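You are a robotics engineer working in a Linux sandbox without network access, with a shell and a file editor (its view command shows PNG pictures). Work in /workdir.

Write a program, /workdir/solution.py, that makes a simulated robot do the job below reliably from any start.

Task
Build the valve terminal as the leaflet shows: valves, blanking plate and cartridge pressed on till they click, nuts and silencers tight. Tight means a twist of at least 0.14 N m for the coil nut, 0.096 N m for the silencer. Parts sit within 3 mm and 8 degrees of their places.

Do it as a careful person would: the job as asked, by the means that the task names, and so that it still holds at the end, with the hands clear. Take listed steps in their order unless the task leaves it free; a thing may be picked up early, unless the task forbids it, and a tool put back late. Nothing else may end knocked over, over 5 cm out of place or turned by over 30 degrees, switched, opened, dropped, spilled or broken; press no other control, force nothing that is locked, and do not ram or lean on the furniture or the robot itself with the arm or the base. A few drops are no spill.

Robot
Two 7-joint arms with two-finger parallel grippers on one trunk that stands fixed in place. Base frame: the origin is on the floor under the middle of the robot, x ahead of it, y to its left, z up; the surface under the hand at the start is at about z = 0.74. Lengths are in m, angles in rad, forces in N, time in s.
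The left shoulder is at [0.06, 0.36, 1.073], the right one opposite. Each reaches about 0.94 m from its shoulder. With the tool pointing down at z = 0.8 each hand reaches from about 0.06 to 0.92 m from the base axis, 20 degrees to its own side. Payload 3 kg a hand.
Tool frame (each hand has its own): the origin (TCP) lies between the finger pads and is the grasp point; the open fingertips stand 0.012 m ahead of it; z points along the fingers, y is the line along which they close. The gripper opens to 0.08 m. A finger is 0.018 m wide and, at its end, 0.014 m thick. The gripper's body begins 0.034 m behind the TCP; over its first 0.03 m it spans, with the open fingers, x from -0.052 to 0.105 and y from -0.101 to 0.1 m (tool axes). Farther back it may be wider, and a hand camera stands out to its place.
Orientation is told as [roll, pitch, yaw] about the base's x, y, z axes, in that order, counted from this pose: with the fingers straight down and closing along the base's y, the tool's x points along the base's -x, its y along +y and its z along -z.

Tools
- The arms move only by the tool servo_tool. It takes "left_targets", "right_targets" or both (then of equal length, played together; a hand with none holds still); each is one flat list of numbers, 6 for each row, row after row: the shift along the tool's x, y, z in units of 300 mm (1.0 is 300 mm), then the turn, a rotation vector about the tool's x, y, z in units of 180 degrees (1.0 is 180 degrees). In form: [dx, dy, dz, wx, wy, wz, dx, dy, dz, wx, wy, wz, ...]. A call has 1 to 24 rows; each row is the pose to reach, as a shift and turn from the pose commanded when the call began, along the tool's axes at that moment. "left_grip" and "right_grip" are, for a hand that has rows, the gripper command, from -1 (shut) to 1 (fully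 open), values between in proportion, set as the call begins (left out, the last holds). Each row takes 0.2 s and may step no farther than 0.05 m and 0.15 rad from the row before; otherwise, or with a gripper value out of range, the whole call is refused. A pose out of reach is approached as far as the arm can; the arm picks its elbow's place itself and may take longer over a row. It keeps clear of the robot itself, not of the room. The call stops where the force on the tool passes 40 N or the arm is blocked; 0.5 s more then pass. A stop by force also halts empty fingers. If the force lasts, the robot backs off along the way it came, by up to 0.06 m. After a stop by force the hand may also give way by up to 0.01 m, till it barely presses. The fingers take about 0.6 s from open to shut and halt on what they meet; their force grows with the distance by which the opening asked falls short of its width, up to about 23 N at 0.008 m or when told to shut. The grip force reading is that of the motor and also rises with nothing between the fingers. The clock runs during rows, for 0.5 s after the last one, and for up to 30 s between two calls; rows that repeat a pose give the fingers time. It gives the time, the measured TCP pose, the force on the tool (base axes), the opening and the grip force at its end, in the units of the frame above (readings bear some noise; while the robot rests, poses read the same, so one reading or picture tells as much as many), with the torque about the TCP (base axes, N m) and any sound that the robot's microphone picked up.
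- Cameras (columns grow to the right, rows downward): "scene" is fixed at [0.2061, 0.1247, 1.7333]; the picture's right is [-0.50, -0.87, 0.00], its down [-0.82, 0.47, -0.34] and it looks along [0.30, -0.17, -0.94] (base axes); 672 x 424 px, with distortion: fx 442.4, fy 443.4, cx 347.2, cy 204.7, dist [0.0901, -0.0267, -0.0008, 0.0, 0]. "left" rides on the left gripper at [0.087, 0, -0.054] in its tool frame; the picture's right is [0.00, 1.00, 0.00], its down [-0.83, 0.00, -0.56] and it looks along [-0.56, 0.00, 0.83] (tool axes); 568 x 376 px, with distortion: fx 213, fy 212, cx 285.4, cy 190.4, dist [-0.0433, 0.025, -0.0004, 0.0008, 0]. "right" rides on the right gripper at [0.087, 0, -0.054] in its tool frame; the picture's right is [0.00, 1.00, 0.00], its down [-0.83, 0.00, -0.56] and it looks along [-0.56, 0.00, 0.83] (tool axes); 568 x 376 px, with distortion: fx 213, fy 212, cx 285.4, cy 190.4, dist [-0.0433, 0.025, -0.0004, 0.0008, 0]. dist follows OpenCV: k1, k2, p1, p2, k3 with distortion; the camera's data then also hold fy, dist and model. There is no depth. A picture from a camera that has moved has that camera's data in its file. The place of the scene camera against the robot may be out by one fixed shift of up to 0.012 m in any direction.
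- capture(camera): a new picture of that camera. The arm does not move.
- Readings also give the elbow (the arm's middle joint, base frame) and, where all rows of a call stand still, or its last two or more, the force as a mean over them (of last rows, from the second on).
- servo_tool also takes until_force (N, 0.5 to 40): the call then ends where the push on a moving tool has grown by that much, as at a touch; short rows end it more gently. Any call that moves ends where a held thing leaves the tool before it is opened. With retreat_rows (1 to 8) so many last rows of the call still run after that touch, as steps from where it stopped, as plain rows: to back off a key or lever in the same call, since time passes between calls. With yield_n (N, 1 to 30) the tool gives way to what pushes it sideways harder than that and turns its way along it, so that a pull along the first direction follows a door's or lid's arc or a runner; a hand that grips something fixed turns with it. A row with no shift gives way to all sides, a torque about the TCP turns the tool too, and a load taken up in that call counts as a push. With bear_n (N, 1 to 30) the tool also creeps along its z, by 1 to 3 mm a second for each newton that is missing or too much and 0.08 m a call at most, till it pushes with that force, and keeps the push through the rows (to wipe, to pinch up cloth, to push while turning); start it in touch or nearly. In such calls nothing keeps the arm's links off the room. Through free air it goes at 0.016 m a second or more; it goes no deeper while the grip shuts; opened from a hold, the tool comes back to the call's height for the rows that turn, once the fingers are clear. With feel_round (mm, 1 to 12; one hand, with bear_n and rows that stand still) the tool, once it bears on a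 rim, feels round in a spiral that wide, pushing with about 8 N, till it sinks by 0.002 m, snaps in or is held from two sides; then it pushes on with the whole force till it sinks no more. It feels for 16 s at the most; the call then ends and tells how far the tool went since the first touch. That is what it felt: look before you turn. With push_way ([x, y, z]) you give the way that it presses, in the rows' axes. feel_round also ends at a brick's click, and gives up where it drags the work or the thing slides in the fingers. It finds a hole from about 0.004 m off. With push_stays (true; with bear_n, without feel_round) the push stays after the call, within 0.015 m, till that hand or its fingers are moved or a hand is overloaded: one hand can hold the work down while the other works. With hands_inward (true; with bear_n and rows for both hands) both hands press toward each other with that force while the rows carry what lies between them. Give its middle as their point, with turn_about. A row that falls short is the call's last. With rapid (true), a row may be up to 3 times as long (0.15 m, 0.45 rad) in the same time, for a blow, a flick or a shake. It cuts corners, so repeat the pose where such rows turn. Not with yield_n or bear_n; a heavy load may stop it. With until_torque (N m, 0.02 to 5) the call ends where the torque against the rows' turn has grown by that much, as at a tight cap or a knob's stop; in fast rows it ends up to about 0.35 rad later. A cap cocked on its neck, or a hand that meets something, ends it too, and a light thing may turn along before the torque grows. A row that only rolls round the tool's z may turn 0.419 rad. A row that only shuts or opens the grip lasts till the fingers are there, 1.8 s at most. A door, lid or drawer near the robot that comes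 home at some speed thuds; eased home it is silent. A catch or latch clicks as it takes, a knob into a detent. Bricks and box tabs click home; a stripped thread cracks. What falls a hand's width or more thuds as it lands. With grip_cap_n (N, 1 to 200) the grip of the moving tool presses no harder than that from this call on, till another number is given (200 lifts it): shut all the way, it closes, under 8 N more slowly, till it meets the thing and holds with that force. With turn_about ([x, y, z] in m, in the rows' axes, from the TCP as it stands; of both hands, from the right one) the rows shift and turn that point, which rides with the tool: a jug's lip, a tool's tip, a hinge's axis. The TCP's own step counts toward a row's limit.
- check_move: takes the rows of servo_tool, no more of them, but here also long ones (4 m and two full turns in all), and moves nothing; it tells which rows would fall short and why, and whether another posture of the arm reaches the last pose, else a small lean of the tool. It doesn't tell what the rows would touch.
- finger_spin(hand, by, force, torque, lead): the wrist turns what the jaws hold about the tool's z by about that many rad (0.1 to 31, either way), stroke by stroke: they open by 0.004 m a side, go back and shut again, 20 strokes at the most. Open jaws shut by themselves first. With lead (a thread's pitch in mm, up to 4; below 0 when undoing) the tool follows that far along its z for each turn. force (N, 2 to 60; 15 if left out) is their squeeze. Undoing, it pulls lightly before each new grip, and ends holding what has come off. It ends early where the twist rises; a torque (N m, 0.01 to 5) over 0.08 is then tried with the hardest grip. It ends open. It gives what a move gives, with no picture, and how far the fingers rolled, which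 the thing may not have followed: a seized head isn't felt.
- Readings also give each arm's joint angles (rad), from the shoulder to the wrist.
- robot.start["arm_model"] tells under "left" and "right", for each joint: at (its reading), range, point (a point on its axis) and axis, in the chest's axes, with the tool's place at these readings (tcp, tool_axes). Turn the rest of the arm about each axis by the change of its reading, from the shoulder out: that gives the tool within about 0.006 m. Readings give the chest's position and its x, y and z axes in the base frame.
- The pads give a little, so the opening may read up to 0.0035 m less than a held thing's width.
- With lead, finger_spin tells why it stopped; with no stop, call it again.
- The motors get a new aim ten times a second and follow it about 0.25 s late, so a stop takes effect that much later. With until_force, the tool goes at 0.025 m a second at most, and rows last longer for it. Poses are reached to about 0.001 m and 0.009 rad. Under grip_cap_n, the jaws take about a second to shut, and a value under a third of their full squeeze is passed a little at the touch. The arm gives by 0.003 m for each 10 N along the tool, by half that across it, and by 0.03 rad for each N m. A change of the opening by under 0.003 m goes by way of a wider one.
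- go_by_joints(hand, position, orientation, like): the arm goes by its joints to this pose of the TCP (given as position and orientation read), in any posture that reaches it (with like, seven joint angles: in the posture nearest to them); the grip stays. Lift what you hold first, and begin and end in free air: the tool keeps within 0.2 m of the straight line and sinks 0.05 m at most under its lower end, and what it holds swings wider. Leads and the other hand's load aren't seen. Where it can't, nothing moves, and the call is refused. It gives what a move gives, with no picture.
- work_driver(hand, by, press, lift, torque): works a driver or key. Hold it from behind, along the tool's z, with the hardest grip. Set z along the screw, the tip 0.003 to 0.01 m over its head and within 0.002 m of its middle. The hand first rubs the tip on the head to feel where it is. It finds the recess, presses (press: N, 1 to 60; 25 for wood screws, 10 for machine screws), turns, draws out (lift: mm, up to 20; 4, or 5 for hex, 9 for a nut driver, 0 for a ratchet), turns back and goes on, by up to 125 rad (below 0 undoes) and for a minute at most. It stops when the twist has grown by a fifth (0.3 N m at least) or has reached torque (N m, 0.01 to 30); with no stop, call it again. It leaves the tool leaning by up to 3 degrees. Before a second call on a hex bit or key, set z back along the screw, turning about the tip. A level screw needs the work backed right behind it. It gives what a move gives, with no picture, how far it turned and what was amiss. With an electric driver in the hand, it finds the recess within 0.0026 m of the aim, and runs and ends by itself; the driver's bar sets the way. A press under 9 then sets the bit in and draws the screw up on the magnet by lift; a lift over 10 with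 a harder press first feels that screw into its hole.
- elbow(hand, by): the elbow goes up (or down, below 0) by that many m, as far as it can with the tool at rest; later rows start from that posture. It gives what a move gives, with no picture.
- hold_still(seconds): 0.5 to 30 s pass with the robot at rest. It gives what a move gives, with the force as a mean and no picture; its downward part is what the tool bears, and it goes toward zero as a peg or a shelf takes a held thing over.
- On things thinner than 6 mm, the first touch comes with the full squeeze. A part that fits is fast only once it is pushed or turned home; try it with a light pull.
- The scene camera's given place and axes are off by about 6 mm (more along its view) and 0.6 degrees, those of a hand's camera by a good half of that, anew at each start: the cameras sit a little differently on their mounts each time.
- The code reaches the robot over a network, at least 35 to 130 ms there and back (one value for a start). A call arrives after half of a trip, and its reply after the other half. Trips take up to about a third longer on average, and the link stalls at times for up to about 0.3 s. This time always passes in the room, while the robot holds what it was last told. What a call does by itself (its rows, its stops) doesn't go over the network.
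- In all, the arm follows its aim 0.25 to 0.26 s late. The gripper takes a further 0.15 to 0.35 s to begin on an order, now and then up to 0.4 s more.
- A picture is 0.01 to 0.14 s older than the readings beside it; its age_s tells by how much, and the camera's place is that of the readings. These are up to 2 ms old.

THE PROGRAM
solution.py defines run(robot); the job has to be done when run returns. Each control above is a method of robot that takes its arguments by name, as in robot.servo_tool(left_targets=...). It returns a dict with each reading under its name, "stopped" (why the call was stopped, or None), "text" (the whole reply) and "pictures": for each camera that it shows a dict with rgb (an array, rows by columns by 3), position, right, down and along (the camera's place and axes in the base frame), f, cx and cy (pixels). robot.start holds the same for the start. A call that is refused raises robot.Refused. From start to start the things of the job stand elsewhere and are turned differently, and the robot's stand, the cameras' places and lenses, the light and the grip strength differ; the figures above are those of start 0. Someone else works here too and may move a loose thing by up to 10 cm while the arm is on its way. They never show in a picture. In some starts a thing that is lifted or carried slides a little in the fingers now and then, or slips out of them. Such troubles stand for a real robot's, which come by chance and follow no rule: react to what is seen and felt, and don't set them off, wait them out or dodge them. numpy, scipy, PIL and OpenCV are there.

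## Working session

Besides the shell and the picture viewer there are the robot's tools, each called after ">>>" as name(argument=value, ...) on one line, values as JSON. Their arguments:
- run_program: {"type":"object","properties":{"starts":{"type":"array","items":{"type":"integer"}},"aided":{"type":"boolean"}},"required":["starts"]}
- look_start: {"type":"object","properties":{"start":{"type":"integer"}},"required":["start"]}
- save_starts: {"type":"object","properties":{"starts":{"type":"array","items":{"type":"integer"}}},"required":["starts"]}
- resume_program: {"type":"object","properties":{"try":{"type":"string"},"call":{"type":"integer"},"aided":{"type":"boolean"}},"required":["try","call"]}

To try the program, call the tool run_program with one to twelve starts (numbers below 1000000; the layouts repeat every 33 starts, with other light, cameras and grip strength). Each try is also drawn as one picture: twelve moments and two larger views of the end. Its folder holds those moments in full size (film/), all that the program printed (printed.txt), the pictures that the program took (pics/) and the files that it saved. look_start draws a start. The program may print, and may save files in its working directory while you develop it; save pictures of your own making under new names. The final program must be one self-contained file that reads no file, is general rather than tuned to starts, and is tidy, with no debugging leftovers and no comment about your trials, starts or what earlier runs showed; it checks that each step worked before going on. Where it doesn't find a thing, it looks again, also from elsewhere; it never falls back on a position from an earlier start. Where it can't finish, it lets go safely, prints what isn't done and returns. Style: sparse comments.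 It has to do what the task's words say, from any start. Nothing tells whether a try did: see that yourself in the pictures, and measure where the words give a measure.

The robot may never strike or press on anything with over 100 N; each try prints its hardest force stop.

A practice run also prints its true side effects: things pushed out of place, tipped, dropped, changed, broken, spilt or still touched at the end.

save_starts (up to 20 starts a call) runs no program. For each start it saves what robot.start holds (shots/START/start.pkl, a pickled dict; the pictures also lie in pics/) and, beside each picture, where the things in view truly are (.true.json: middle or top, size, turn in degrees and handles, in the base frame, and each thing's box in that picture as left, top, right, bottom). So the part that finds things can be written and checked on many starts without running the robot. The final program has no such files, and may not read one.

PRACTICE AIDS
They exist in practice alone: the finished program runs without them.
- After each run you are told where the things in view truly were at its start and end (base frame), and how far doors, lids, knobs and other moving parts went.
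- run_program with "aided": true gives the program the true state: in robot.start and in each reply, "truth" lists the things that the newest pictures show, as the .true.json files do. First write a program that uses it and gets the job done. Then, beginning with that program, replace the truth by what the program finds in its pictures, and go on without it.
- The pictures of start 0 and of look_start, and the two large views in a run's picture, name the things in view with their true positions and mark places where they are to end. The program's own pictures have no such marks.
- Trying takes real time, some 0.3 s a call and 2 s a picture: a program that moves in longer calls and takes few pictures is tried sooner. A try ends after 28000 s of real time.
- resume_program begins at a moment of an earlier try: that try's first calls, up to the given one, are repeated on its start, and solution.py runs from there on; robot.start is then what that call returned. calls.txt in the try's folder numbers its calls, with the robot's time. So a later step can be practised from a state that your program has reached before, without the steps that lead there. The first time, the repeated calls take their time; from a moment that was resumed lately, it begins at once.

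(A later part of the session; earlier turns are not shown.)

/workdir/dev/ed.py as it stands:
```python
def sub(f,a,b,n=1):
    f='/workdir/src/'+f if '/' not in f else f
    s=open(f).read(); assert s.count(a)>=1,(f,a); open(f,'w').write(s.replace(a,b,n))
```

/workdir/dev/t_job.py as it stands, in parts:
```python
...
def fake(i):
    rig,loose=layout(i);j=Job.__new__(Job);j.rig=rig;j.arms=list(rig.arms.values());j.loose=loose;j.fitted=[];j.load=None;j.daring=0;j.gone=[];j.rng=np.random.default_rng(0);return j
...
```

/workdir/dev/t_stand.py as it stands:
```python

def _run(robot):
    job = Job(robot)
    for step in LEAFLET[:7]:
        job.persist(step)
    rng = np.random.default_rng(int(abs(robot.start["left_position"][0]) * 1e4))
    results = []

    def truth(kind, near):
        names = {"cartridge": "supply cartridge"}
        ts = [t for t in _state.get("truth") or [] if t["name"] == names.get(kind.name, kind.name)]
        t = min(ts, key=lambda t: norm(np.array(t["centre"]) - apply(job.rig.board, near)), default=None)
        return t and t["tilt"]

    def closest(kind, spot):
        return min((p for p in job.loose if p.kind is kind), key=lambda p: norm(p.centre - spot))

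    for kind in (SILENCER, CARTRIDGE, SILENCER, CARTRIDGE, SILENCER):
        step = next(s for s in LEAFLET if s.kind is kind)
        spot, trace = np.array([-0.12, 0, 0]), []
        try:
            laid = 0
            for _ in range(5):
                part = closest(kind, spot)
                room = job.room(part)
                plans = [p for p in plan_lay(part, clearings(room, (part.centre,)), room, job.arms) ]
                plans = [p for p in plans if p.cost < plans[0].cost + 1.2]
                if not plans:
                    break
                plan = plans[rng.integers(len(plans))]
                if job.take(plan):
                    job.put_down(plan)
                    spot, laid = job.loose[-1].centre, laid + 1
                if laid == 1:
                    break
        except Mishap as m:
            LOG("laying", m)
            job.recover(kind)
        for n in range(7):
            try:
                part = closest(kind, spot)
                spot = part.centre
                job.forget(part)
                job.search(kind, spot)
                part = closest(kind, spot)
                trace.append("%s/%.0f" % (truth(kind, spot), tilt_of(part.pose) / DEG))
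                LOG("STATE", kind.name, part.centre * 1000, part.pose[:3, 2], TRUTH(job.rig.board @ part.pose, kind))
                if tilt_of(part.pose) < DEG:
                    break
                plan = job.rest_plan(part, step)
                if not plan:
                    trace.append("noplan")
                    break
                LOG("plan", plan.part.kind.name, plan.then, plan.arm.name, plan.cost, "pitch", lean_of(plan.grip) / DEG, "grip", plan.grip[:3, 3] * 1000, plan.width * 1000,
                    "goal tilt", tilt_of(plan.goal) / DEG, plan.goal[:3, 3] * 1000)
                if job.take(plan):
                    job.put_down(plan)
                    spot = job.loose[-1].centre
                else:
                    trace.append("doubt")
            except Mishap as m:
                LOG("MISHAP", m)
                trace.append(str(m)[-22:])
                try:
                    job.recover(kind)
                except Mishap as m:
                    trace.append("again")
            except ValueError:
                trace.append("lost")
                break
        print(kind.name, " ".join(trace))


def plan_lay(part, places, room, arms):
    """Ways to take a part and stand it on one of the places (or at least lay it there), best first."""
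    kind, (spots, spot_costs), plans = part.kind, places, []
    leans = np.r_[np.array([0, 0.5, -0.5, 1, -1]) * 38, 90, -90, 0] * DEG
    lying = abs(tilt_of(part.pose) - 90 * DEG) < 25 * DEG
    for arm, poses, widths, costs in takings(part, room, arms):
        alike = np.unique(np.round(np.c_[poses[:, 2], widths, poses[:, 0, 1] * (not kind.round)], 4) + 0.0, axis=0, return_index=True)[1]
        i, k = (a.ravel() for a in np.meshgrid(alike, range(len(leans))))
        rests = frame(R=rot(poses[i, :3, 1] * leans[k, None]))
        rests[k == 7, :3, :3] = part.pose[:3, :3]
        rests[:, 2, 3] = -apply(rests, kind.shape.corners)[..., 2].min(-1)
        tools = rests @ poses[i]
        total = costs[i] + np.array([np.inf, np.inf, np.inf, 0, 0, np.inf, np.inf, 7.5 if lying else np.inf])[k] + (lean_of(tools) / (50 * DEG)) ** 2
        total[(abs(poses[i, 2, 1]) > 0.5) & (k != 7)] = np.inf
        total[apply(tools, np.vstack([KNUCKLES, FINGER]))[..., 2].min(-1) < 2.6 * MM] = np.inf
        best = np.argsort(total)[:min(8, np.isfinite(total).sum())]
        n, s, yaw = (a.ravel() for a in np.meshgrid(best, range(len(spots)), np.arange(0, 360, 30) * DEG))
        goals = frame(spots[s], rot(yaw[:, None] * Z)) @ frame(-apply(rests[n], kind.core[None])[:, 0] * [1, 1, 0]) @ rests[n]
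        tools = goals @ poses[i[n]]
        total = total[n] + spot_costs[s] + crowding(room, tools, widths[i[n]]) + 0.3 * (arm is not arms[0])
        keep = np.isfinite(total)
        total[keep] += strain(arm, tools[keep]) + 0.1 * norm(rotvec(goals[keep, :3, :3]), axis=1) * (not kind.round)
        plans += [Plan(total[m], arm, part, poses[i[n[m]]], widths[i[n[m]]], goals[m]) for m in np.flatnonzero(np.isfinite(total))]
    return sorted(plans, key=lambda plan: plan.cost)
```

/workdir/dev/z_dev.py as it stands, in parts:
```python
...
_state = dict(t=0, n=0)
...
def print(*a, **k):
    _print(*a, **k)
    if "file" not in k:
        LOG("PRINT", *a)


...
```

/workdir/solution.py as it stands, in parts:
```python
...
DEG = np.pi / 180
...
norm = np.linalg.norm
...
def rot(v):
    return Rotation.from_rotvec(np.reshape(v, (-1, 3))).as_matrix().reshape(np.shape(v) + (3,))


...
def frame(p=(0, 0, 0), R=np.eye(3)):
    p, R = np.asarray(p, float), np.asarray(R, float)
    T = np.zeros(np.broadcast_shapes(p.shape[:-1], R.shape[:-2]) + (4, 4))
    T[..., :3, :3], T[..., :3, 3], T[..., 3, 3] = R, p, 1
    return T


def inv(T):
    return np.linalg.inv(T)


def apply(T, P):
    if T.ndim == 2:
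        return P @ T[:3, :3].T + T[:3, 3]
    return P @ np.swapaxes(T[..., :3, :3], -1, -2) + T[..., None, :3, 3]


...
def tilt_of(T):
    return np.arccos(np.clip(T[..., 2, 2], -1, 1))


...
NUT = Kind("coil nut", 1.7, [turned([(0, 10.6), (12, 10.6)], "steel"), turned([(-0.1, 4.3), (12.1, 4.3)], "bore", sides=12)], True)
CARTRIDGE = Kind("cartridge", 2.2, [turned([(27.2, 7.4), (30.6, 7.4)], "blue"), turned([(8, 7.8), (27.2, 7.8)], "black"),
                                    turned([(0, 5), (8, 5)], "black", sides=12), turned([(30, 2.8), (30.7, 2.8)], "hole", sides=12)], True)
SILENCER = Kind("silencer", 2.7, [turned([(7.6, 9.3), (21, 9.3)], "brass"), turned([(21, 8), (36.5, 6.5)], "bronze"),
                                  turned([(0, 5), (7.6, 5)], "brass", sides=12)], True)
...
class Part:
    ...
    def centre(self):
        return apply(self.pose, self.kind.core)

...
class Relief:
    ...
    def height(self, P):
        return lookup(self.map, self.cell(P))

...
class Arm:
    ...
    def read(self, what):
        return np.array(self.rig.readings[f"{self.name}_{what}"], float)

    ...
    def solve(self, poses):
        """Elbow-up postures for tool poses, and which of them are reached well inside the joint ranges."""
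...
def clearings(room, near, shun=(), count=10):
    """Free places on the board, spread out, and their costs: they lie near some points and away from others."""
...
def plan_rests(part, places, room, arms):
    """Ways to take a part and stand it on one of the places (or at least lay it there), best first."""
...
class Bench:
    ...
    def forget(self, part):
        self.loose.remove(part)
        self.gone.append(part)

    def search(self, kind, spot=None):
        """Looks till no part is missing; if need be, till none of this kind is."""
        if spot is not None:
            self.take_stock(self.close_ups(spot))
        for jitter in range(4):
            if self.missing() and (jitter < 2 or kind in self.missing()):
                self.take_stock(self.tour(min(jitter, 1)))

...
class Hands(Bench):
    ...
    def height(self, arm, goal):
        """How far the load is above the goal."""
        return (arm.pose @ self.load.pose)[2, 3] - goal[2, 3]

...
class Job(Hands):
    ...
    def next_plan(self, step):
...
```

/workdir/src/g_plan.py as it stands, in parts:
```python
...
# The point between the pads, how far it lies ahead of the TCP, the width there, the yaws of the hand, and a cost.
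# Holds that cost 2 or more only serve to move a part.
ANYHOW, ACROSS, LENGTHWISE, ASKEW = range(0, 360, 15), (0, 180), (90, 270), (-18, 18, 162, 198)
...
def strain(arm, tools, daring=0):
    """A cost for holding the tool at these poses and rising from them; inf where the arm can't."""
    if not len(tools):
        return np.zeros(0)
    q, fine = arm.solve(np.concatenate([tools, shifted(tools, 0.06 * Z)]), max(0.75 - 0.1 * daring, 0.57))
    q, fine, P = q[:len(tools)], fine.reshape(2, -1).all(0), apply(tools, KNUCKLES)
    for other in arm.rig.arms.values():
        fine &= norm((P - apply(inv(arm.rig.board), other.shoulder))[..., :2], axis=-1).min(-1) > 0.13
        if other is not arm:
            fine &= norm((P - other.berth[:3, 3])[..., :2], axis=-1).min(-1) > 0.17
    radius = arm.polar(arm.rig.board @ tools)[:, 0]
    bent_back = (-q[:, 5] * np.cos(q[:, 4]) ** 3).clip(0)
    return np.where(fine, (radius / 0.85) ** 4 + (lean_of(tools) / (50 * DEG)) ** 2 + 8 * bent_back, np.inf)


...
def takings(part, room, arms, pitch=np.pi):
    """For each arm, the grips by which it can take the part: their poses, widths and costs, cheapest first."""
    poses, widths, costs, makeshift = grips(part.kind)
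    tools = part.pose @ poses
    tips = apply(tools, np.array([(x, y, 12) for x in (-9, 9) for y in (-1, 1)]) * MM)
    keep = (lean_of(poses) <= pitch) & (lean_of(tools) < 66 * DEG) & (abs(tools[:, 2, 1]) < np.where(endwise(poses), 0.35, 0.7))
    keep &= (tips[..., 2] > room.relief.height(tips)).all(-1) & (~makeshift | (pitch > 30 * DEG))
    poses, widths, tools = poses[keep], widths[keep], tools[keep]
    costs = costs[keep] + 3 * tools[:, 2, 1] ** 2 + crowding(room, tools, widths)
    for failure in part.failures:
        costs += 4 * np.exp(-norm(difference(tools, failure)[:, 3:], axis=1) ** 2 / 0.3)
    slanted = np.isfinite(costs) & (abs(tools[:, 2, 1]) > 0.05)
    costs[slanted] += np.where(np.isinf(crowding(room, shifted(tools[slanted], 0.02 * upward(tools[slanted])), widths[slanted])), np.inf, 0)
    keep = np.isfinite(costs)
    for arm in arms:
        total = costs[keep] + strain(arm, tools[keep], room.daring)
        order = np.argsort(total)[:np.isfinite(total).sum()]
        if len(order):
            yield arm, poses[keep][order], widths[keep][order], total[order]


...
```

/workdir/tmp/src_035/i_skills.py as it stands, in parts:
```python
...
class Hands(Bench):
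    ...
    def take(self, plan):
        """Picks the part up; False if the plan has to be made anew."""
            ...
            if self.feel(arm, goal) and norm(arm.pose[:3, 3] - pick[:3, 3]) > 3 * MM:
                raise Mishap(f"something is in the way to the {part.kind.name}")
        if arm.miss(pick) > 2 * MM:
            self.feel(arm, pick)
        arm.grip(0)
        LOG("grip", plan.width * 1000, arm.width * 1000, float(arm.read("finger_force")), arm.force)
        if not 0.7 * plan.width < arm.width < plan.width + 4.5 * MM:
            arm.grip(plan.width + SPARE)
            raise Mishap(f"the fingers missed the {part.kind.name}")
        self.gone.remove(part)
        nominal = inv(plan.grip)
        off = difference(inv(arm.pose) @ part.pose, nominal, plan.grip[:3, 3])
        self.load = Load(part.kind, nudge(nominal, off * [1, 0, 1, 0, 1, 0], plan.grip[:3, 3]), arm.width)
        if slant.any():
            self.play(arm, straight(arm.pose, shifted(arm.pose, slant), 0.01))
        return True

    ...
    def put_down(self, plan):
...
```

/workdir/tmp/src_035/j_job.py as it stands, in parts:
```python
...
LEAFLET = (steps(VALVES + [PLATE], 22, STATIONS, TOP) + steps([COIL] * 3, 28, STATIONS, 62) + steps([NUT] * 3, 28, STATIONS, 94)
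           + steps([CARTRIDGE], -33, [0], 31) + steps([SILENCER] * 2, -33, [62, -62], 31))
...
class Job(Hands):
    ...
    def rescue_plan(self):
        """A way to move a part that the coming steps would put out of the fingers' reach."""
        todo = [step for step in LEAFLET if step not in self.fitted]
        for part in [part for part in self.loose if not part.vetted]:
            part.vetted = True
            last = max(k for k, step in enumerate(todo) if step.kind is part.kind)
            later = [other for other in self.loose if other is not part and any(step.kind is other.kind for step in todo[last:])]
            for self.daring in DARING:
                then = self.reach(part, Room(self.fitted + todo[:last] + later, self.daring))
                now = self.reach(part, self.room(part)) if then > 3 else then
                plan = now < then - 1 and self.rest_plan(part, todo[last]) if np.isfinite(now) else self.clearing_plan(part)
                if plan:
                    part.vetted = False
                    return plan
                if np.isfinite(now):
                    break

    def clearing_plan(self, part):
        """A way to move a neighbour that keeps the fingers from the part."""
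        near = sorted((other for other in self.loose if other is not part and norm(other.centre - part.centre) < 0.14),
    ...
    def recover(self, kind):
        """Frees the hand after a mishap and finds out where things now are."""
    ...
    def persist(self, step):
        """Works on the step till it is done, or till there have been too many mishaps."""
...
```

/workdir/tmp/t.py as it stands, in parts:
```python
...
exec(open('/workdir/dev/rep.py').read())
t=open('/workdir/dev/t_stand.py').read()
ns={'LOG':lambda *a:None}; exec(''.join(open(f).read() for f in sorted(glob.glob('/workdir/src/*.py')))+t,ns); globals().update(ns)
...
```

```bash
cd /workdir; python3 - <<'E'
exec(open('dev/ed.py').read())
sub('j_job.py','''                if np.isfinite(now):
                    break

''','''                if np.isfinite(now):
                    part.vetted = True
                    break

''')
sub('j_job.py','''            part.vetted = True
            last''','''            last''')
sub('j_job.py','''                    part.vetted = False
''','')
sub('i_skills.py','the fingers missed the {part.kind.name}','the fingers got no proper hold of the {part.kind.name}')
s=open('dev/t_stand.py').read()
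lay=s[s.index('def plan_lay'):]
open('dev/t_skew.py','w').write('''

def _run(robot):
    global grips
    job = Job(robot)
    job.search(NUT)
    every = grips

    def truth(kind, near):
        names = {"cartridge": "supply cartridge"}
        ts = [t for t in _state.get("truth") or [] if t["name"] == names.get(kind.name, kind.name)]
        t = min(ts, key=lambda t: norm(np.array(t["centre"]) - apply(job.rig.board, near)), default=None)
        return t and "%s t%s y%s" % (np.round(apply(inv(job.rig.board), np.array(t["centre"]))[:2] * 1000), t["tilt"], t["yaw"])

    def closest(kind, spot):
        return min((p for p in job.loose if p.kind is kind), key=lambda p: norm(p.centre - spot))

    far = closest(NUT, np.array([0.112, 0.129, 0]))
    if norm(far.centre - [0.112, 0.129, 0]) < 0.02:
        job.daring = 2
        room = job.room(far)
        plans = plan_rests(far, clearings(room, (far.centre,)), room, [job.rig.arms["left"]])
        if plans:
            plan = plans[0]
            print("far nut", plan.cost, plan.arm.solve((far.pose @ plan.grip)[None], 0.5)[0][0, 3])
            try:
                if job.take(plan):
                    print("joints", plan.arm.read("joint angles"))
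                    job.put_down(plan)
                    print("moved", truth(NUT, job.loose[-1].centre))
            except Mishap as m:
                print(m)
                job.recover(NUT)
        job.daring = 0
    for step in LEAFLET[:3]:
        job.persist(step)
    for kind in (SILENCER, CARTRIDGE):
        step = next(s for s in LEAFLET if s.kind is kind)
        spot, skews = np.array([-0.12, 0, 0]), [22, 45, 68]
        for n in range(9):
            try:
                if not skews:
                    break
                part = closest(kind, spot)
                spot = part.centre
                if n:
                    job.forget(part)
                    job.search(kind, spot)
                part = closest(kind, spot)
                job.daring = 0
                room = job.room(part)
                before = truth(kind, spot)
                if tilt_of(part.pose) < 45 * DEG:
                    plan, skew = plan_lay(part, clearings(room, (part.centre,)), room, job.arms)[0], 0
                else:
                    skew = skews.pop(0)
                    job.daring = 3 if skew == 45 else 0
                    keep = abs(abs(every(kind)[0][:, 2, 1]) - np.sin(skew * DEG)) < 0.01
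                    grips = lambda k: [c[keep] for c in every(k)]
                    room = job.room(part)
                    plans = plan_rests(part, clearings(room, (part.centre,), [part.centre]), room, job.arms)
                    grips = every
                    plan = plans[0]
                if job.take(plan):
                    width = plan.arm.width
                    job.put_down(plan)
                    spot = job.loose[-1].centre
                    print(kind.name, skew, before, "held %.1f/%.1f" % (width * 1000, plan.width * 1000), np.round(spot[:2] * 1000), truth(kind, spot))
            except Mishap as m:
                print(kind.name, skew, before, str(m)[:30], truth(kind, spot))
                job.recover(kind)
            except (ValueError, IndexError) as e:
                print(kind.name, "lost or no plan", e)


'''+lay)
E
cat src/*.py dev/z_dev.py dev/t_skew.py > solution.py; python3 -m py_compile solution.py; sed -n 38,60p src/j_job.py
```

```text
        return min(tried, key=lambda plan: plan.cost + 2 * plan.then, default=None)

    def rescue_plan(self):
        """A way to move a part that the coming steps would put out of the fingers' reach."""
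        todo = [step for step in LEAFLET if step not in self.fitted]
        for part in [part for part in self.loose if not part.vetted]:
            last = max(k for k, step in enumerate(todo) if step.kind is part.kind)
            later = [other for other in self.loose if other is not part and any(step.kind is other.kind for step in todo[last:])]
            for self.daring in DARING:
                then = self.reach(part, Room(self.fitted + todo[:last] + later, self.daring))
                now = self.reach(part, self.room(part)) if then > 3 else then
                plan = now < then - 1 and self.rest_plan(part, todo[last]) if np.isfinite(now) else self.clearing_plan(part)
                if plan:
                    return plan
                if np.isfinite(now):
                    part.vetted = True
                    break

    def clearing_plan(self, part):
        """A way to move a neighbour that keeps the fingers from the part."""
        near = sorted((other for other in self.loose if other is not part and norm(other.centre - part.centre) < 0.14),
                      key=lambda other: norm(other.centre - part.centre))
        for count, other in enumerate(near, 1):
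```

>>> run_program(starts=[2032,2030,27], aided=true)

```text
start 2032: the program ran to its end; ended at 471 s after 244 calls; force stops 0; side effects: none; picture: runs/036_start2032/film.png
truly, at the start (base frame, m): solenoid coil middle [0.602, -0.351, 0.764], turned -112.0 degrees; solenoid coil middle [0.826, -0.381, 0.764], turned 102.0 degrees; solenoid coil middle [0.598, -0.293, 0.764], turned -162.0 degrees; red valve middle [0.513, 0.101, 0.775], turned 24.0 degrees; yellow valve middle [0.572, -0.061, 0.781], turned -170.0 degrees; green valve middle [0.861, -0.094, 0.781], turned 10.0 degrees; coil nut middle [0.534, -0.196, 0.751], turned 33.0 degrees; coil nut middle [0.853, -0.011, 0.754], turned -168.0 degrees; coil nut middle [0.841, -0.226, 0.754], turned -3.0 degrees; blanking plate middle [0.741, 0.064, 0.756], turned -77.0 degrees; silencer middle [0.582, -0.207, 0.766], turned 130.0 degrees; silencer middle [0.523, -0.355, 0.759], turned -65.0 degrees; supply cartridge middle [0.675, -0.314, 0.763], turned -76.0 degrees; folded lab shirt middle [0.705, -0.594, 0.769], turned -89.0 degrees; valve kit board middle [0.706, -0.14, 0.748], turned -90.0 degrees; lab shirt middle [0.657, 0.341, 0.79]
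truly, at the end (base frame, m): solenoid coil middle [0.602, -0.351, 0.764], turned -112.0 degrees; solenoid coil middle [0.826, -0.381, 0.764], turned 102.0 degrees; solenoid coil middle [0.598, -0.293, 0.764], turned -162.0 degrees; red valve middle [0.763, -0.065, 0.819], turned -89.0 degrees; yellow valve middle [0.763, -0.115, 0.819], turned -90.0 degrees; green valve middle [0.763, -0.165, 0.819], turned -90.0 degrees; coil nut middle [0.534, -0.196, 0.751], turned 32.0 degrees; coil nut middle [0.654, 0.051, 0.754], turned -174.0 degrees; coil nut middle [0.615, -0.138, 0.754], turned 5.0 degrees; blanking plate middle [0.741, 0.064, 0.756], turned -77.0 degrees; silencer middle [0.592, 0.093, 0.757], turned -127.0 degrees; silencer middle [0.523, -0.355, 0.759], turned -65.0 degrees; supply cartridge middle [0.605, -0.069, 0.756], turned -68.0 degrees; valve kit board middle [0.706, -0.14, 0.748], turned -90.0 degrees; valve manifold middle [0.741, -0.14, 0.77], turned -90.0 degrees; lab shirt middle [0.657, 0.341, 0.79]
far nut 5.2724494402834345 0.6348133880013204
joints [ 0.302  1.539  0.463  0.539 -0.838  0.67  -2.527]
moved [-88. 191.] t0 y-174.0
silencer 0 [-159.  -67.] t0 y130.0 held 14.7/14.6 [-118.  -63.] [-136.  -79.] t90 y-48.0
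silencer 22 [-136.  -79.] t90 y-48.0 held 17.8/25.0 [-134.   89.] [-137.   86.] t90 y-28.0
silencer 45 [-137.   86.] t90 y-28.0 the silencer slipped out of th [-126.   71.] t90 y83.0
silencer 68 [-126.   71.] t90 y83.0 held 36.9/36.5 [-146.  230.] [-149.  233.] t90 y-127.0
cartridge 0 [ -66. -174.] t0 y-76.0 held 15.0/15.6 [-130.  -54.] [-125.  -73.] t90 y-160.0
cartridge 45 [-125.  -73.] t90 y-160.0 the fingers got no proper hold [-126.  -74.] t90 y-114.0
cartridge 68 [-126.  -74.] t90 y-114.0 held 31.6/32.5 [-125.   81.] [-136.   71.] t90 y-68.0
sim 470 s, cpu 65 s, 244 calls

start 2030: the program ran to its end; ended at 443 s after 244 calls; force stops 0; side effects: none; picture: runs/036_start2030/film.png
truly, at the start (base frame, m): solenoid coil middle [0.37, -0.165, 0.756], turned -169.0 degrees; solenoid coil middle [0.401, -0.078, 0.764], turned -2.0 degrees; solenoid coil middle [0.458, -0.326, 0.764], turned -142.0 degrees; red valve middle [0.708, 0.01, 0.781], turned 21.0 degrees; yellow valve middle [0.429, 0.098, 0.781], turned -90.0 degrees; green valve middle [0.398, 0.157, 0.781], turned -141.0 degrees; coil nut middle [0.377, 0.055, 0.746], turned -138.0 degrees; coil nut middle [0.449, -0.176, 0.754], turned -60.0 degrees; coil nut middle [0.46, -0.264, 0.754], turned -111.0 degrees; blanking plate middle [0.641, 0.124, 0.756], turned -32.0 degrees; silencer middle [0.707, -0.067, 0.766], turned 133.0 degrees; silencer middle [0.676, -0.282, 0.766], turned -136.0 degrees; supply cartridge middle [0.548, -0.258, 0.763], turned 123.0 degrees; valve manifold middle [0.591, -0.09, 0.77], turned -90.0 degrees; valve kit board middle [0.556, -0.09, 0.748], turned -90.0 degrees; lab shirt middle [0.507, 0.391, 0.79]
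truly, at the end (base frame, m): solenoid coil middle [0.37, -0.165, 0.756], turned -169.0 degrees; solenoid coil middle [0.401, -0.078, 0.764], turned -2.0 degrees; solenoid coil middle [0.458, -0.325, 0.764], turned -142.0 degrees; red valve middle [0.613, -0.015, 0.819], turned -90.0 degrees; yellow valve middle [0.613, -0.065, 0.819], turned -91.0 degrees; green valve middle [0.613, -0.115, 0.819], turned -89.0 degrees; coil nut middle [0.377, 0.055, 0.746], turned -138.0 degrees; coil nut middle [0.449, -0.176, 0.754], turned -60.0 degrees; coil nut middle [0.46, -0.264, 0.754], turned -111.0 degrees; blanking plate middle [0.641, 0.124, 0.756], turned -31.0 degrees; silencer middle [0.439, 0.047, 0.758], turned -106.0 degrees; silencer middle [0.676, -0.282, 0.766], turned -136.0 degrees; supply cartridge middle [0.432, 0.148, 0.756], turned 58.0 degrees; lab shirt middle [0.507, 0.391, 0.79]; valve kit board middle [0.556, -0.09, 0.748], turned -90.0 degrees; valve manifold middle [0.591, -0.09, 0.77], turned -90.0 degrees
silencer 0 [-126.   59.] t0 y147.0 held 15.2/14.6 [-116.   63.] [-140.   60.] t90 y-75.0
silencer 22 [-140.   60.] t90 y-75.0 held 18.2/25.0 [-125.  219.] [-125.  218.] t90 y-23.0
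silencer 45 [-125.  218.] t90 y-23.0 the fingers got no proper hold [-122.  216.] t90 y23.0
silencer 68 [-122.  216.] t90 y23.0 the fingers got no proper hold [-152.  137.] t90 y-106.0
cartridge 0 [ -43. -168.] t0 y123.0 held 15.1/15.6 [-135.   44.] [-125.   61.] t90 y148.0
cartridge 68 [-125.   61.] t90 y148.0 held 31.6/32.5 [-147.  230.] [-159.  238.] t90 y58.0
sim 443 s, cpu 69 s, 244 calls

start 27: the program ran to its end; ended at 374 s after 207 calls; force stops 0; side effects: none; picture: runs/036_start27/film.png
truly, at the start (base frame, m): solenoid coil middle [0.438, -0.203, 0.764], turned 83.0 degrees; solenoid coil middle [0.564, -0.326, 0.764], turned -112.0 degrees; solenoid coil middle [0.659, -0.307, 0.764], turned 69.0 degrees; red valve middle [0.37, 0.007, 0.773], turned -166.0 degrees; yellow valve middle [0.483, -0.006, 0.781], turned -4.0 degrees; green valve middle [0.438, 0.18, 0.781], turned -137.0 degrees; coil nut middle [0.492, -0.088, 0.754], turned -128.0 degrees; coil nut middle [0.37, 0.126, 0.746], turned 144.0 degrees; coil nut middle [0.413, -0.254, 0.754], turned 31.0 degrees; blanking plate middle [0.413, 0.072, 0.756], turned -111.0 degrees; silencer middle [0.562, 0.135, 0.766], turned 74.0 degrees; silencer middle [0.496, -0.167, 0.766], turned -47.0 degrees; supply cartridge middle [0.393, -0.136, 0.763], turned -45.0 degrees; valve manifold middle [0.591, -0.09, 0.77], turned -90.0 degrees; valve kit board middle [0.556, -0.09, 0.748], turned -90.0 degrees; lab shirt middle [0.507, 0.391, 0.79]
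truly, at the end (base frame, m): solenoid coil middle [0.438, -0.203, 0.764], turned 83.0 degrees; solenoid coil middle [0.564, -0.326, 0.764], turned -112.0 degrees; solenoid coil middle [0.659, -0.307, 0.764], turned 69.0 degrees; red valve middle [0.613, -0.015, 0.819], turned -90.0 degrees; yellow valve middle [0.613, -0.065, 0.819], turned -89.0 degrees; green valve middle [0.613, -0.115, 0.819], turned -90.0 degrees; coil nut middle [0.492, -0.088, 0.754], turned -128.0 degrees; coil nut middle [0.37, 0.126, 0.746], turned 144.0 degrees; coil nut middle [0.413, -0.254, 0.754], turned 31.0 degrees; blanking plate middle [0.413, 0.072, 0.756], turned -111.0 degrees; silencer middle [0.562, 0.135, 0.766], turned 74.0 degrees; silencer middle [0.462, -0.338, 0.757], turned -167.0 degrees; supply cartridge middle [0.483, -0.276, 0.756], turned -65.0 degrees; valve kit board middle [0.556, -0.09, 0.748], turned -90.0 degrees; valve manifold middle [0.591, -0.09, 0.77], turned -90.0 degrees; folded lab shirt middle [0.572, -0.539, 0.749], turned -91.0 degrees
silencer 0 [-95. -77.] t0 y-47.0 held 14.0/14.6 [ -91. -172.] [ -99. -196.] t90 y154.0
silencer 45 [-131. -248.] t90 y146.0 the fingers got no proper hold [-129. -248.] t90 y-167.0
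silencer lost or no plan list index out of range
cartridge 0 [-198.  -46.] t0 y-45.0 held 14.7/15.6 [-148.   57.] [-134.   70.] t90 y-43.0
cartridge 22 [-134.   70.] t90 y-43.0 the fingers got no proper hold [-141.   74.] t90 y-22.0
cartridge 45 [-141.   74.] t90 y-22.0 the fingers got no proper hold [-134.   78.] t90 y-65.0
cartridge 68 [-134.   78.] t90 y-65.0 held 31.4/32.5 [ -96. -180.] [-108. -186.] t90 y-65.0
sim 374 s, cpu 60 s, 207 calls
```

```bash
cd /workdir; cp tmp/final_v2.py solution.py; python3 - <<'E'
exec(open('dev/ed.py').read())
sub('g_plan.py','max(0.75 - 0.1 * daring, 0.57))','0.75 - 0.05 * daring)')
E
export OMP_NUM_THREADS=1; python3 dev/t_job.py "range(0,33,2)" > tmp/tj_c.txt 2>&1 & python3 dev/t_job.py "range(1,33,2)" > tmp/tj_d.txt 2>&1; wait; diff <(sort -n tmp/tj_a.txt tmp/tj_b.txt | cut -d' ' -f1,3-) <(sort -n tmp/tj_c.txt tmp/tj_d.txt | cut -d' ' -f1,3-); sort -n tmp/tj_c.txt tmp/tj_d.txt | cut -d' ' -f2 | tr '\n' ' '; grep -n "grip\|PRINT\|STOP" runs/036_start2030/log.txt | tail -22 | cut -c1-160
```

```text
22c22
< 21 D1 gre[0>0 c3.4] D1 nut[0>0 c5.2] bla[0>14 c9.0] coi[16>0 c1.2]
---
> 21 D1 gre[0>0 c3.4] D1 nut[0>14 c5.0] bla[0>14 c9.0] coi[16>0 c1.2]
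16s 25s 13s 10s 11s 18s 18s 11s 14s 18s 11s 12s 15s 21s 11s 13s 10s 11s 13s 18s 12s 18s 12s 17s 12s 11s 13s 8s 18s 11s 9s 12s 15s 4:  28   59.1 grip 14.60 14.30 24.20 [-0.3   0.13 -0.2 ]
8:  38   82.9 grip 9.00 8.90 24.00 [0.11 0.27 0.  ]
16:  57  115.8 grip 9.00 8.80 23.70 [-0.01 -0.04 -0.04]
22:  69  135.1 grip 9.00 8.70 24.10 [ 0.08  0.1  -0.11]
33:  98  173.6 grip 14.60 15.20 23.90 [0.11 0.13 0.  ]
36: 103  185.2 PRINT silencer 0 [-126.   59.] t0 y147.0 held 15.2/14.6 [-116.   63.] [-140.   60.] t90 y-75.0
39: 116  210.2 grip 25.00 18.20 24.10 [-0.02  0.01  0.13]
42: 120  218.8 PRINT silencer 22 [-140.   60.] t90 y-75.0 held 18.2/25.0 [-125.  219.] [-125.  218.] t90 y-23.0
43: 132  239.7 grip 36.50 18.10 23.90 [-0.01  0.08  0.2 ]
44: 133  240.9 PRINT silencer 45 [-125.  218.] t90 y-23.0 the fingers got no proper hold [-122.  216.] t90 y23.0
47: 175  304.7 grip 36.50 0.20 18.70 [ 0.01 -0.01  0.03]
48: 176  305.9 PRINT silencer 68 [-122.  216.] t90 y23.0 the fingers got no proper hold [-152.  137.] t90 y-106.0
51: 192  338.2 grip 15.60 15.10 24.20 [ 0.16 -0.11  0.27]
54: 196  348.2 PRINT cartridge 0 [ -43. -168.] t0 y123.0 held 15.1/15.6 [-135.   44.] [-125.   61.] t90 y148.0
59: 239  429.1 grip 32.50 31.60 24.30 [0.05 0.16 0.59]
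62: 244  443.0 PRINT cartridge 68 [-125.   61.] t90 y148.0 held 31.6/32.5 [-147.  230.] [-159.  238.] t90 y58.0
63: 244  443.0 PRINT sim 443 s, cpu 69 s, 244 calls
```

```bash
cd /workdir; python3 - <<'E'
exec(open('dev/ed.py').read())
sub('g_plan.py','''    keep &= (tips[..., 2] > room.relief.height(tips)).all(-1) & (~makeshift | (pitch > 30 * DEG))
''','''    keep &= (tips[..., 2] > room.relief.height(tips)).all(-1) & (~makeshift | (pitch > 30 * DEG)) & (costs <= 4 + 2 * room.daring)
''')
sub('g_plan.py','# Holds that cost 2 or more only serve to move a part.','# Holds that cost 2 or more only serve to move a part; those over 4 take some daring.')
E
export OMP_NUM_THREADS=1; sed -i 's/for run,lay,name,kind in (\(.*\),(.032_start2035.*:$/for run,lay,name,kind in (\1,):/' tmp/t_cases.py; python3 tmp/t_cases.py 2>&1 | sed 's/np.float64//g' | tail -20
cat > tmp/t_c2.py <<'E'
import sys
sys.argv=sys.argv[:1]
exec(open('dev/t_job.py').read())
for yaw in (60,135):
    j=fake(17);p=[p for p in j.loose if p.kind is SILENCER and p.centre[0]>0.1][0];j.loose.remove(p)
    Rm=rot(yaw*DEG*Z)@rot(90*DEG*Y);j.loose.append(Part(SILENCER,frame(np.array([0.077,0.063,0.0095])-Rm@SILENCER.shape.middle,Rm)))
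    t=time.time();plan=j.next_plan(LEAFLET[0]);print(plan.part.kind.name,j.daring,plan.cost,plan.width,plan.goal[:3,3],tilt_of(plan.goal)/DEG,time.time()-t)
E
python3 tmp/t_c2.py; dev/build.sh final; awk 'length>140' solution.py; diff tmp/final_v2.py solution.py; cp solution.py tmp/final_v3.py; rm -rf tmp/src_v3; cp -r src tmp/src_v3
```

```text
  D 1 ['left n1 c4.8 w21 lean37 q3 0.71', 'right n2 c4.1 w21 lean29 q3 0.78']
  D 2 ['left n2 c4.3 w21 lean37 q3 0.69', 'right n4 c3.5 w21 lean29 q3 0.77']
  D 3 ['left n2 c4.3 w21 lean37 q3 0.69', 'right n4 c3.5 w21 lean29 q3 0.77']
  D 0 ['right n1 c4.7 w21 lean37 q3 0.83']
  D 1 ['right n2 c4.1 w21 lean29 q3 0.74']
  D 2 ['left n2 c4.3 w21 lean37 q3 0.66', 'right n4 c3.5 w21 lean29 q3 0.73']
  D 3 ['left n2 c4.3 w21 lean37 q3 0.66', 'right n4 c3.5 w21 lean29 q3 0.73']
{'name': 'silencer', 'centre': [0.668, -0.027, 0.758], 'size': [0.019, 0.019, 0.037], 'yaw': -138.0, 'tilt': 90, 'foot_top_z': [0.748, 0.767]} [0.077 0.063 0.01 ]
0 [[(1.1), (1.1), (1.1), (1.1)], [inf, inf, inf, inf]]
15 [[(1.5), (1.5), (1.5), (1.5)], [inf, inf, inf, inf]]
30 [[(1.5), (1.5), (1.5), (1.5)], [inf, inf, inf, inf]]
45 [[(3.1), (3.1), (3.1), (3.1)], [inf, inf, inf, inf]]
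60 [[inf, inf, (8.9), (8.9)], [inf, inf, inf, inf]]
75 [[(5.1), (5.1), (5.1), (5.1)], [inf, inf, inf, inf]]
90 [[(2.8), (2.8), (2.8), (2.8)], [inf, inf, inf, inf]]
105 [[(5.1), (5.1), (5.1), (5.1)], [inf, inf, inf, inf]]
120 [[inf, inf, (8.9), (8.9)], [inf, inf, inf, inf]]
135 [[inf, (8.1), (7.8), (7.8)], [inf, inf, inf, inf]]
150 [[(3.4), (3.4), (3.4), (3.4)], [inf, inf, inf, inf]]
165 [[(2.2), (2.2), (2.2), (2.0)], [inf, inf, inf, inf]]
silencer 2 22.587813523772574 0.0365 [-0.118  0.048  0.009] 89.99999999999999 12.123101234436035
red valve 1 1.5261514766040778 0.009000000000000001 [-0.125  0.08   0.   ] 0.0 7.4156060218811035
1853 solution.py
443,444c443,444
<     def solve(self, poses):
<         """Elbow-up postures for tool poses, and which of them are reached well inside the joint ranges."""
---
>     def solve(self, poses, bend=0.75):
>         """Elbow-up postures for tool poses, and which of them are reached well inside the joint ranges, the elbow bent that much."""
450c450
<         low[3] = 0.75
---
>         low[3] = bend
934a935,938
> def endwise(grips):
>     return abs(grips[..., 2, 1]) > 0.3
> 
> 
942,943c946,947
< # Holds that cost 2 or more only serve to move a part.
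< ANYHOW, ACROSS, LENGTHWISE, ASKEW, ENDWISE = range(0, 360, 15), (0, 180), (90, 270), (-18, 18, 162, 198), None
---
> # Holds that cost 2 or more only serve to move a part; those over 4 take some daring.
> ANYHOW, ACROSS, LENGTHWISE, ASKEW = range(0, 360, 15), (0, 180), (90, 270), (-18, 18, 162, 198)
946,947c950
<     PLATE: [((0, 0, 11), 7, 43.4, LENGTHWISE, 0), ((0, 0, 10), 6, 25.4, ACROSS, 0.2), ((0, 0, 10), 6, 32.5, ASKEW, 3),
<             ((0, 0, 7.8), 4, 15.6, ENDWISE, 2)],
---
>     PLATE: [((0, 0, 11), 7, 43.4, LENGTHWISE, 0), ((0, 0, 10), 6, 25.4, ACROSS, 0.2), ((0, 0, 10), 6, 32.5, ASKEW, 3)],
949,952c952,963
<            ((7, 0, 18), 7, 45.2, LENGTHWISE, 1), ((0, 0, 25), 7, 32.3, ASKEW, 3), ((0, 0, 15.8), 3, 31.6, ENDWISE, 2)],
<     NUT: [((0, 0, 6.5), 8, 21.2, ANYHOW, 0), ((0, 0, 8.5), 8, 21.2, ANYHOW, 0.5), ((0, 0, 6), 6, 12, ENDWISE, 2)],
<     CARTRIDGE: [((0, 0, 25), 8, 15.6, ANYHOW, 0), ((0, 0, 18), 6, 15.6, ANYHOW, 0.3), ((0, 0, 15.3), 7, 30.6, ENDWISE, 2)],
<     SILENCER: [((0, 0, 29), 7, 14.6, ANYHOW, 0), ((0, 0, 16), 7, 18.6, ANYHOW, 0.3), ((0, 0, 18.2), 6, 36.5, ENDWISE, 2)],
---
>            ((7, 0, 18), 7, 45.2, LENGTHWISE, 1), ((0, 0, 25), 7, 32.3, ASKEW, 3)],
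>     NUT: [((0, 0, 6.5), 8, 21.2, ANYHOW, 0), ((0, 0, 8.5), 8, 21.2, ANYHOW, 0.5)],
>     CARTRIDGE: [((0, 0, 25), 8, 15.6, ANYHOW, 0), ((0, 0, 18), 6, 15.6, ANYHOW, 0.3)],
>     SILENCER: [((0, 0, 29), 7, 14.6, ANYHOW, 0), ((0, 0, 16), 7, 18.6, ANYHOW, 0.3)],
> }
> # The same for parts that lie; instead of yaws, the angles by which the jaws are turned toward the part's ends.
> END_HOLDS = {
>     PLATE: [((0, 0, 7.8), 4, 15.6, [90], 2)],
>     COIL: [((0, 0, 15.8), 3, 31.6, [90], 2)],
>     NUT: [((0, 0, 6), 6, 12, [90], 2)],
>     CARTRIDGE: [((0, 0, 15.3), 7, 30.6, [90], 2), ((0, 0, 16.5), 7, 23, [-22, 22], 5), ((0, 0, 16), 7, 32.5, [-68, -45, 45, 68], 7)],
>     SILENCER: [((0, 0, 18.2), 6, 36.5, [90], 2), ((0, 0, 18), 7, 25, [-22, 22], 5), ((0, 0, 18.5), 7, 36.5, [-68, -45, 45, 68], 7)],
963,965c974,977
<     for point, depth, width, yaws, cost in HOLDS[kind]:
<         yaw, pitch = (a.ravel() * DEG for a in np.meshgrid(yaws or ACROSS, np.arange(-24, 24) * 7.5))
<         axes = attitude(yaw, pitch) if yaws else rot(90 * DEG * X) @ attitude(yaw, pitch)
---
>     for k, (point, depth, width, angles, cost) in enumerate(HOLDS[kind] + END_HOLDS.get(kind, [])):
>         yaws, skews = (angles, [0]) if k < len(HOLDS[kind]) else (ACROSS, angles)
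>         yaw, pitch, skew = (a.ravel() * DEG for a in np.meshgrid(yaws, np.arange(-24, 24) * 7.5, skews))
>         axes = rot(skew[:, None] * X) @ attitude(yaw, pitch)
978c990
<     """The heights that the hand has to clear: the kit, and a funnel for what stands round the board, wider with daring."""
---
>     """The heights that the hand has to clear: the kit, and a funnel for what stands round the board. Daring cuts the margins."""
981c993
<         self.relief = Relief(parts)
---
>         self.relief, self.daring = Relief(parts), daring
993c1005
<         palm = points[:, 2] < -33 * MM
---
>         palm, margin = points[:, 2] < -33 * MM, 1.4 - 0.5 * self.daring
999c1011
<                 costs[i:i + 200][(P[..., 2] - lookup(heights, cells) < (1.4 + extra * palm) * MM).any(-1)] += cost
---
>                 costs[i:i + 200][(P[..., 2] - lookup(heights, cells) < (margin + extra * palm) * MM).any(-1)] += cost
1009c1021
< def strain(arm, tools):
---
> def strain(arm, tools, daring=0):
1013c1025
<     q, fine = arm.solve(np.concatenate([tools, shifted(tools, 0.06 * Z)]))
---
>     q, fine = arm.solve(np.concatenate([tools, shifted(tools, 0.06 * Z)]), 0.75 - 0.05 * daring)
1044,1045c1056,1057
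<     keep = (lean_of(poses) <= pitch) & (lean_of(tools) < 66 * DEG) & (abs(tools[:, 2, 1]) < 0.7)
<     keep &= (tips[..., 2] > room.relief.height(tips)).all(-1) & (~makeshift | (pitch > 30 * DEG))
---
>     keep = (lean_of(poses) <= pitch) & (lean_of(tools) < 66 * DEG) & (abs(tools[:, 2, 1]) < np.where(endwise(poses), 0.35, 0.7))
>     keep &= (tips[..., 2] > room.relief.height(tips)).all(-1) & (~makeshift | (pitch > 30 * DEG)) & (costs <= 4 + 2 * room.daring)
1054c1066
<         total = costs[keep] + strain(arm, tools[keep])
---
>         total = costs[keep] + strain(arm, tools[keep], room.daring)
1111c1123
<         total[(abs(poses[i, 2, 1]) > 0.5) & (k != 7)] = np.inf
---
>         total[endwise(poses[i]) & (k != 7)] = np.inf
1424c1436
<             raise Mishap(f"the fingers missed the {part.kind.name}")
---
>             raise Mishap(f"the fingers got no proper hold of the {part.kind.name}")
1479c1491,1495
<             if hover[2, 3] < arm.pose[2, 3]:
---
>             rise = hover[2, 3] - arm.pose[2, 3]
>             if rise > 0 or offset.any():
>                 above, beside = shifted(arm.pose, max(rise, 0) * Z), shifted(hover, max(-rise, 0) * Z)
>                 self.play(arm, [*straight(arm.pose, above, 0.03), *arm.path(above, beside), beside])
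>             if rise <= 0:
1481,1483d1496
<             else:
<                 above = shifted(arm.pose, (hover[2, 3] - arm.pose[2, 3]) * Z)
<                 self.play(arm, [above, *arm.path(above, hover), hover])
1605a1619,1621
>             if twists and angle > 1.6:
>                 # In a weak grip the pads slip; run briskly over the knurl, they still drive the part on.
>                 self.roll(arm, axis, angle - 1.3)
1610c1626
<                 tight = len(twists) > 6 and twists[-3] > thread.torque + np.interp(len(twists), (12, 40), (0.06, 0.005))
---
>                 tight = len(twists) > 6 and twists[-3] > thread.torque * np.interp(len(twists), (20, 42), (1.55, 1.04))
1673d1688
<             part.vetted = True
1681d1695
<                     part.vetted = False
1683a1698
>                     part.vetted = True
```

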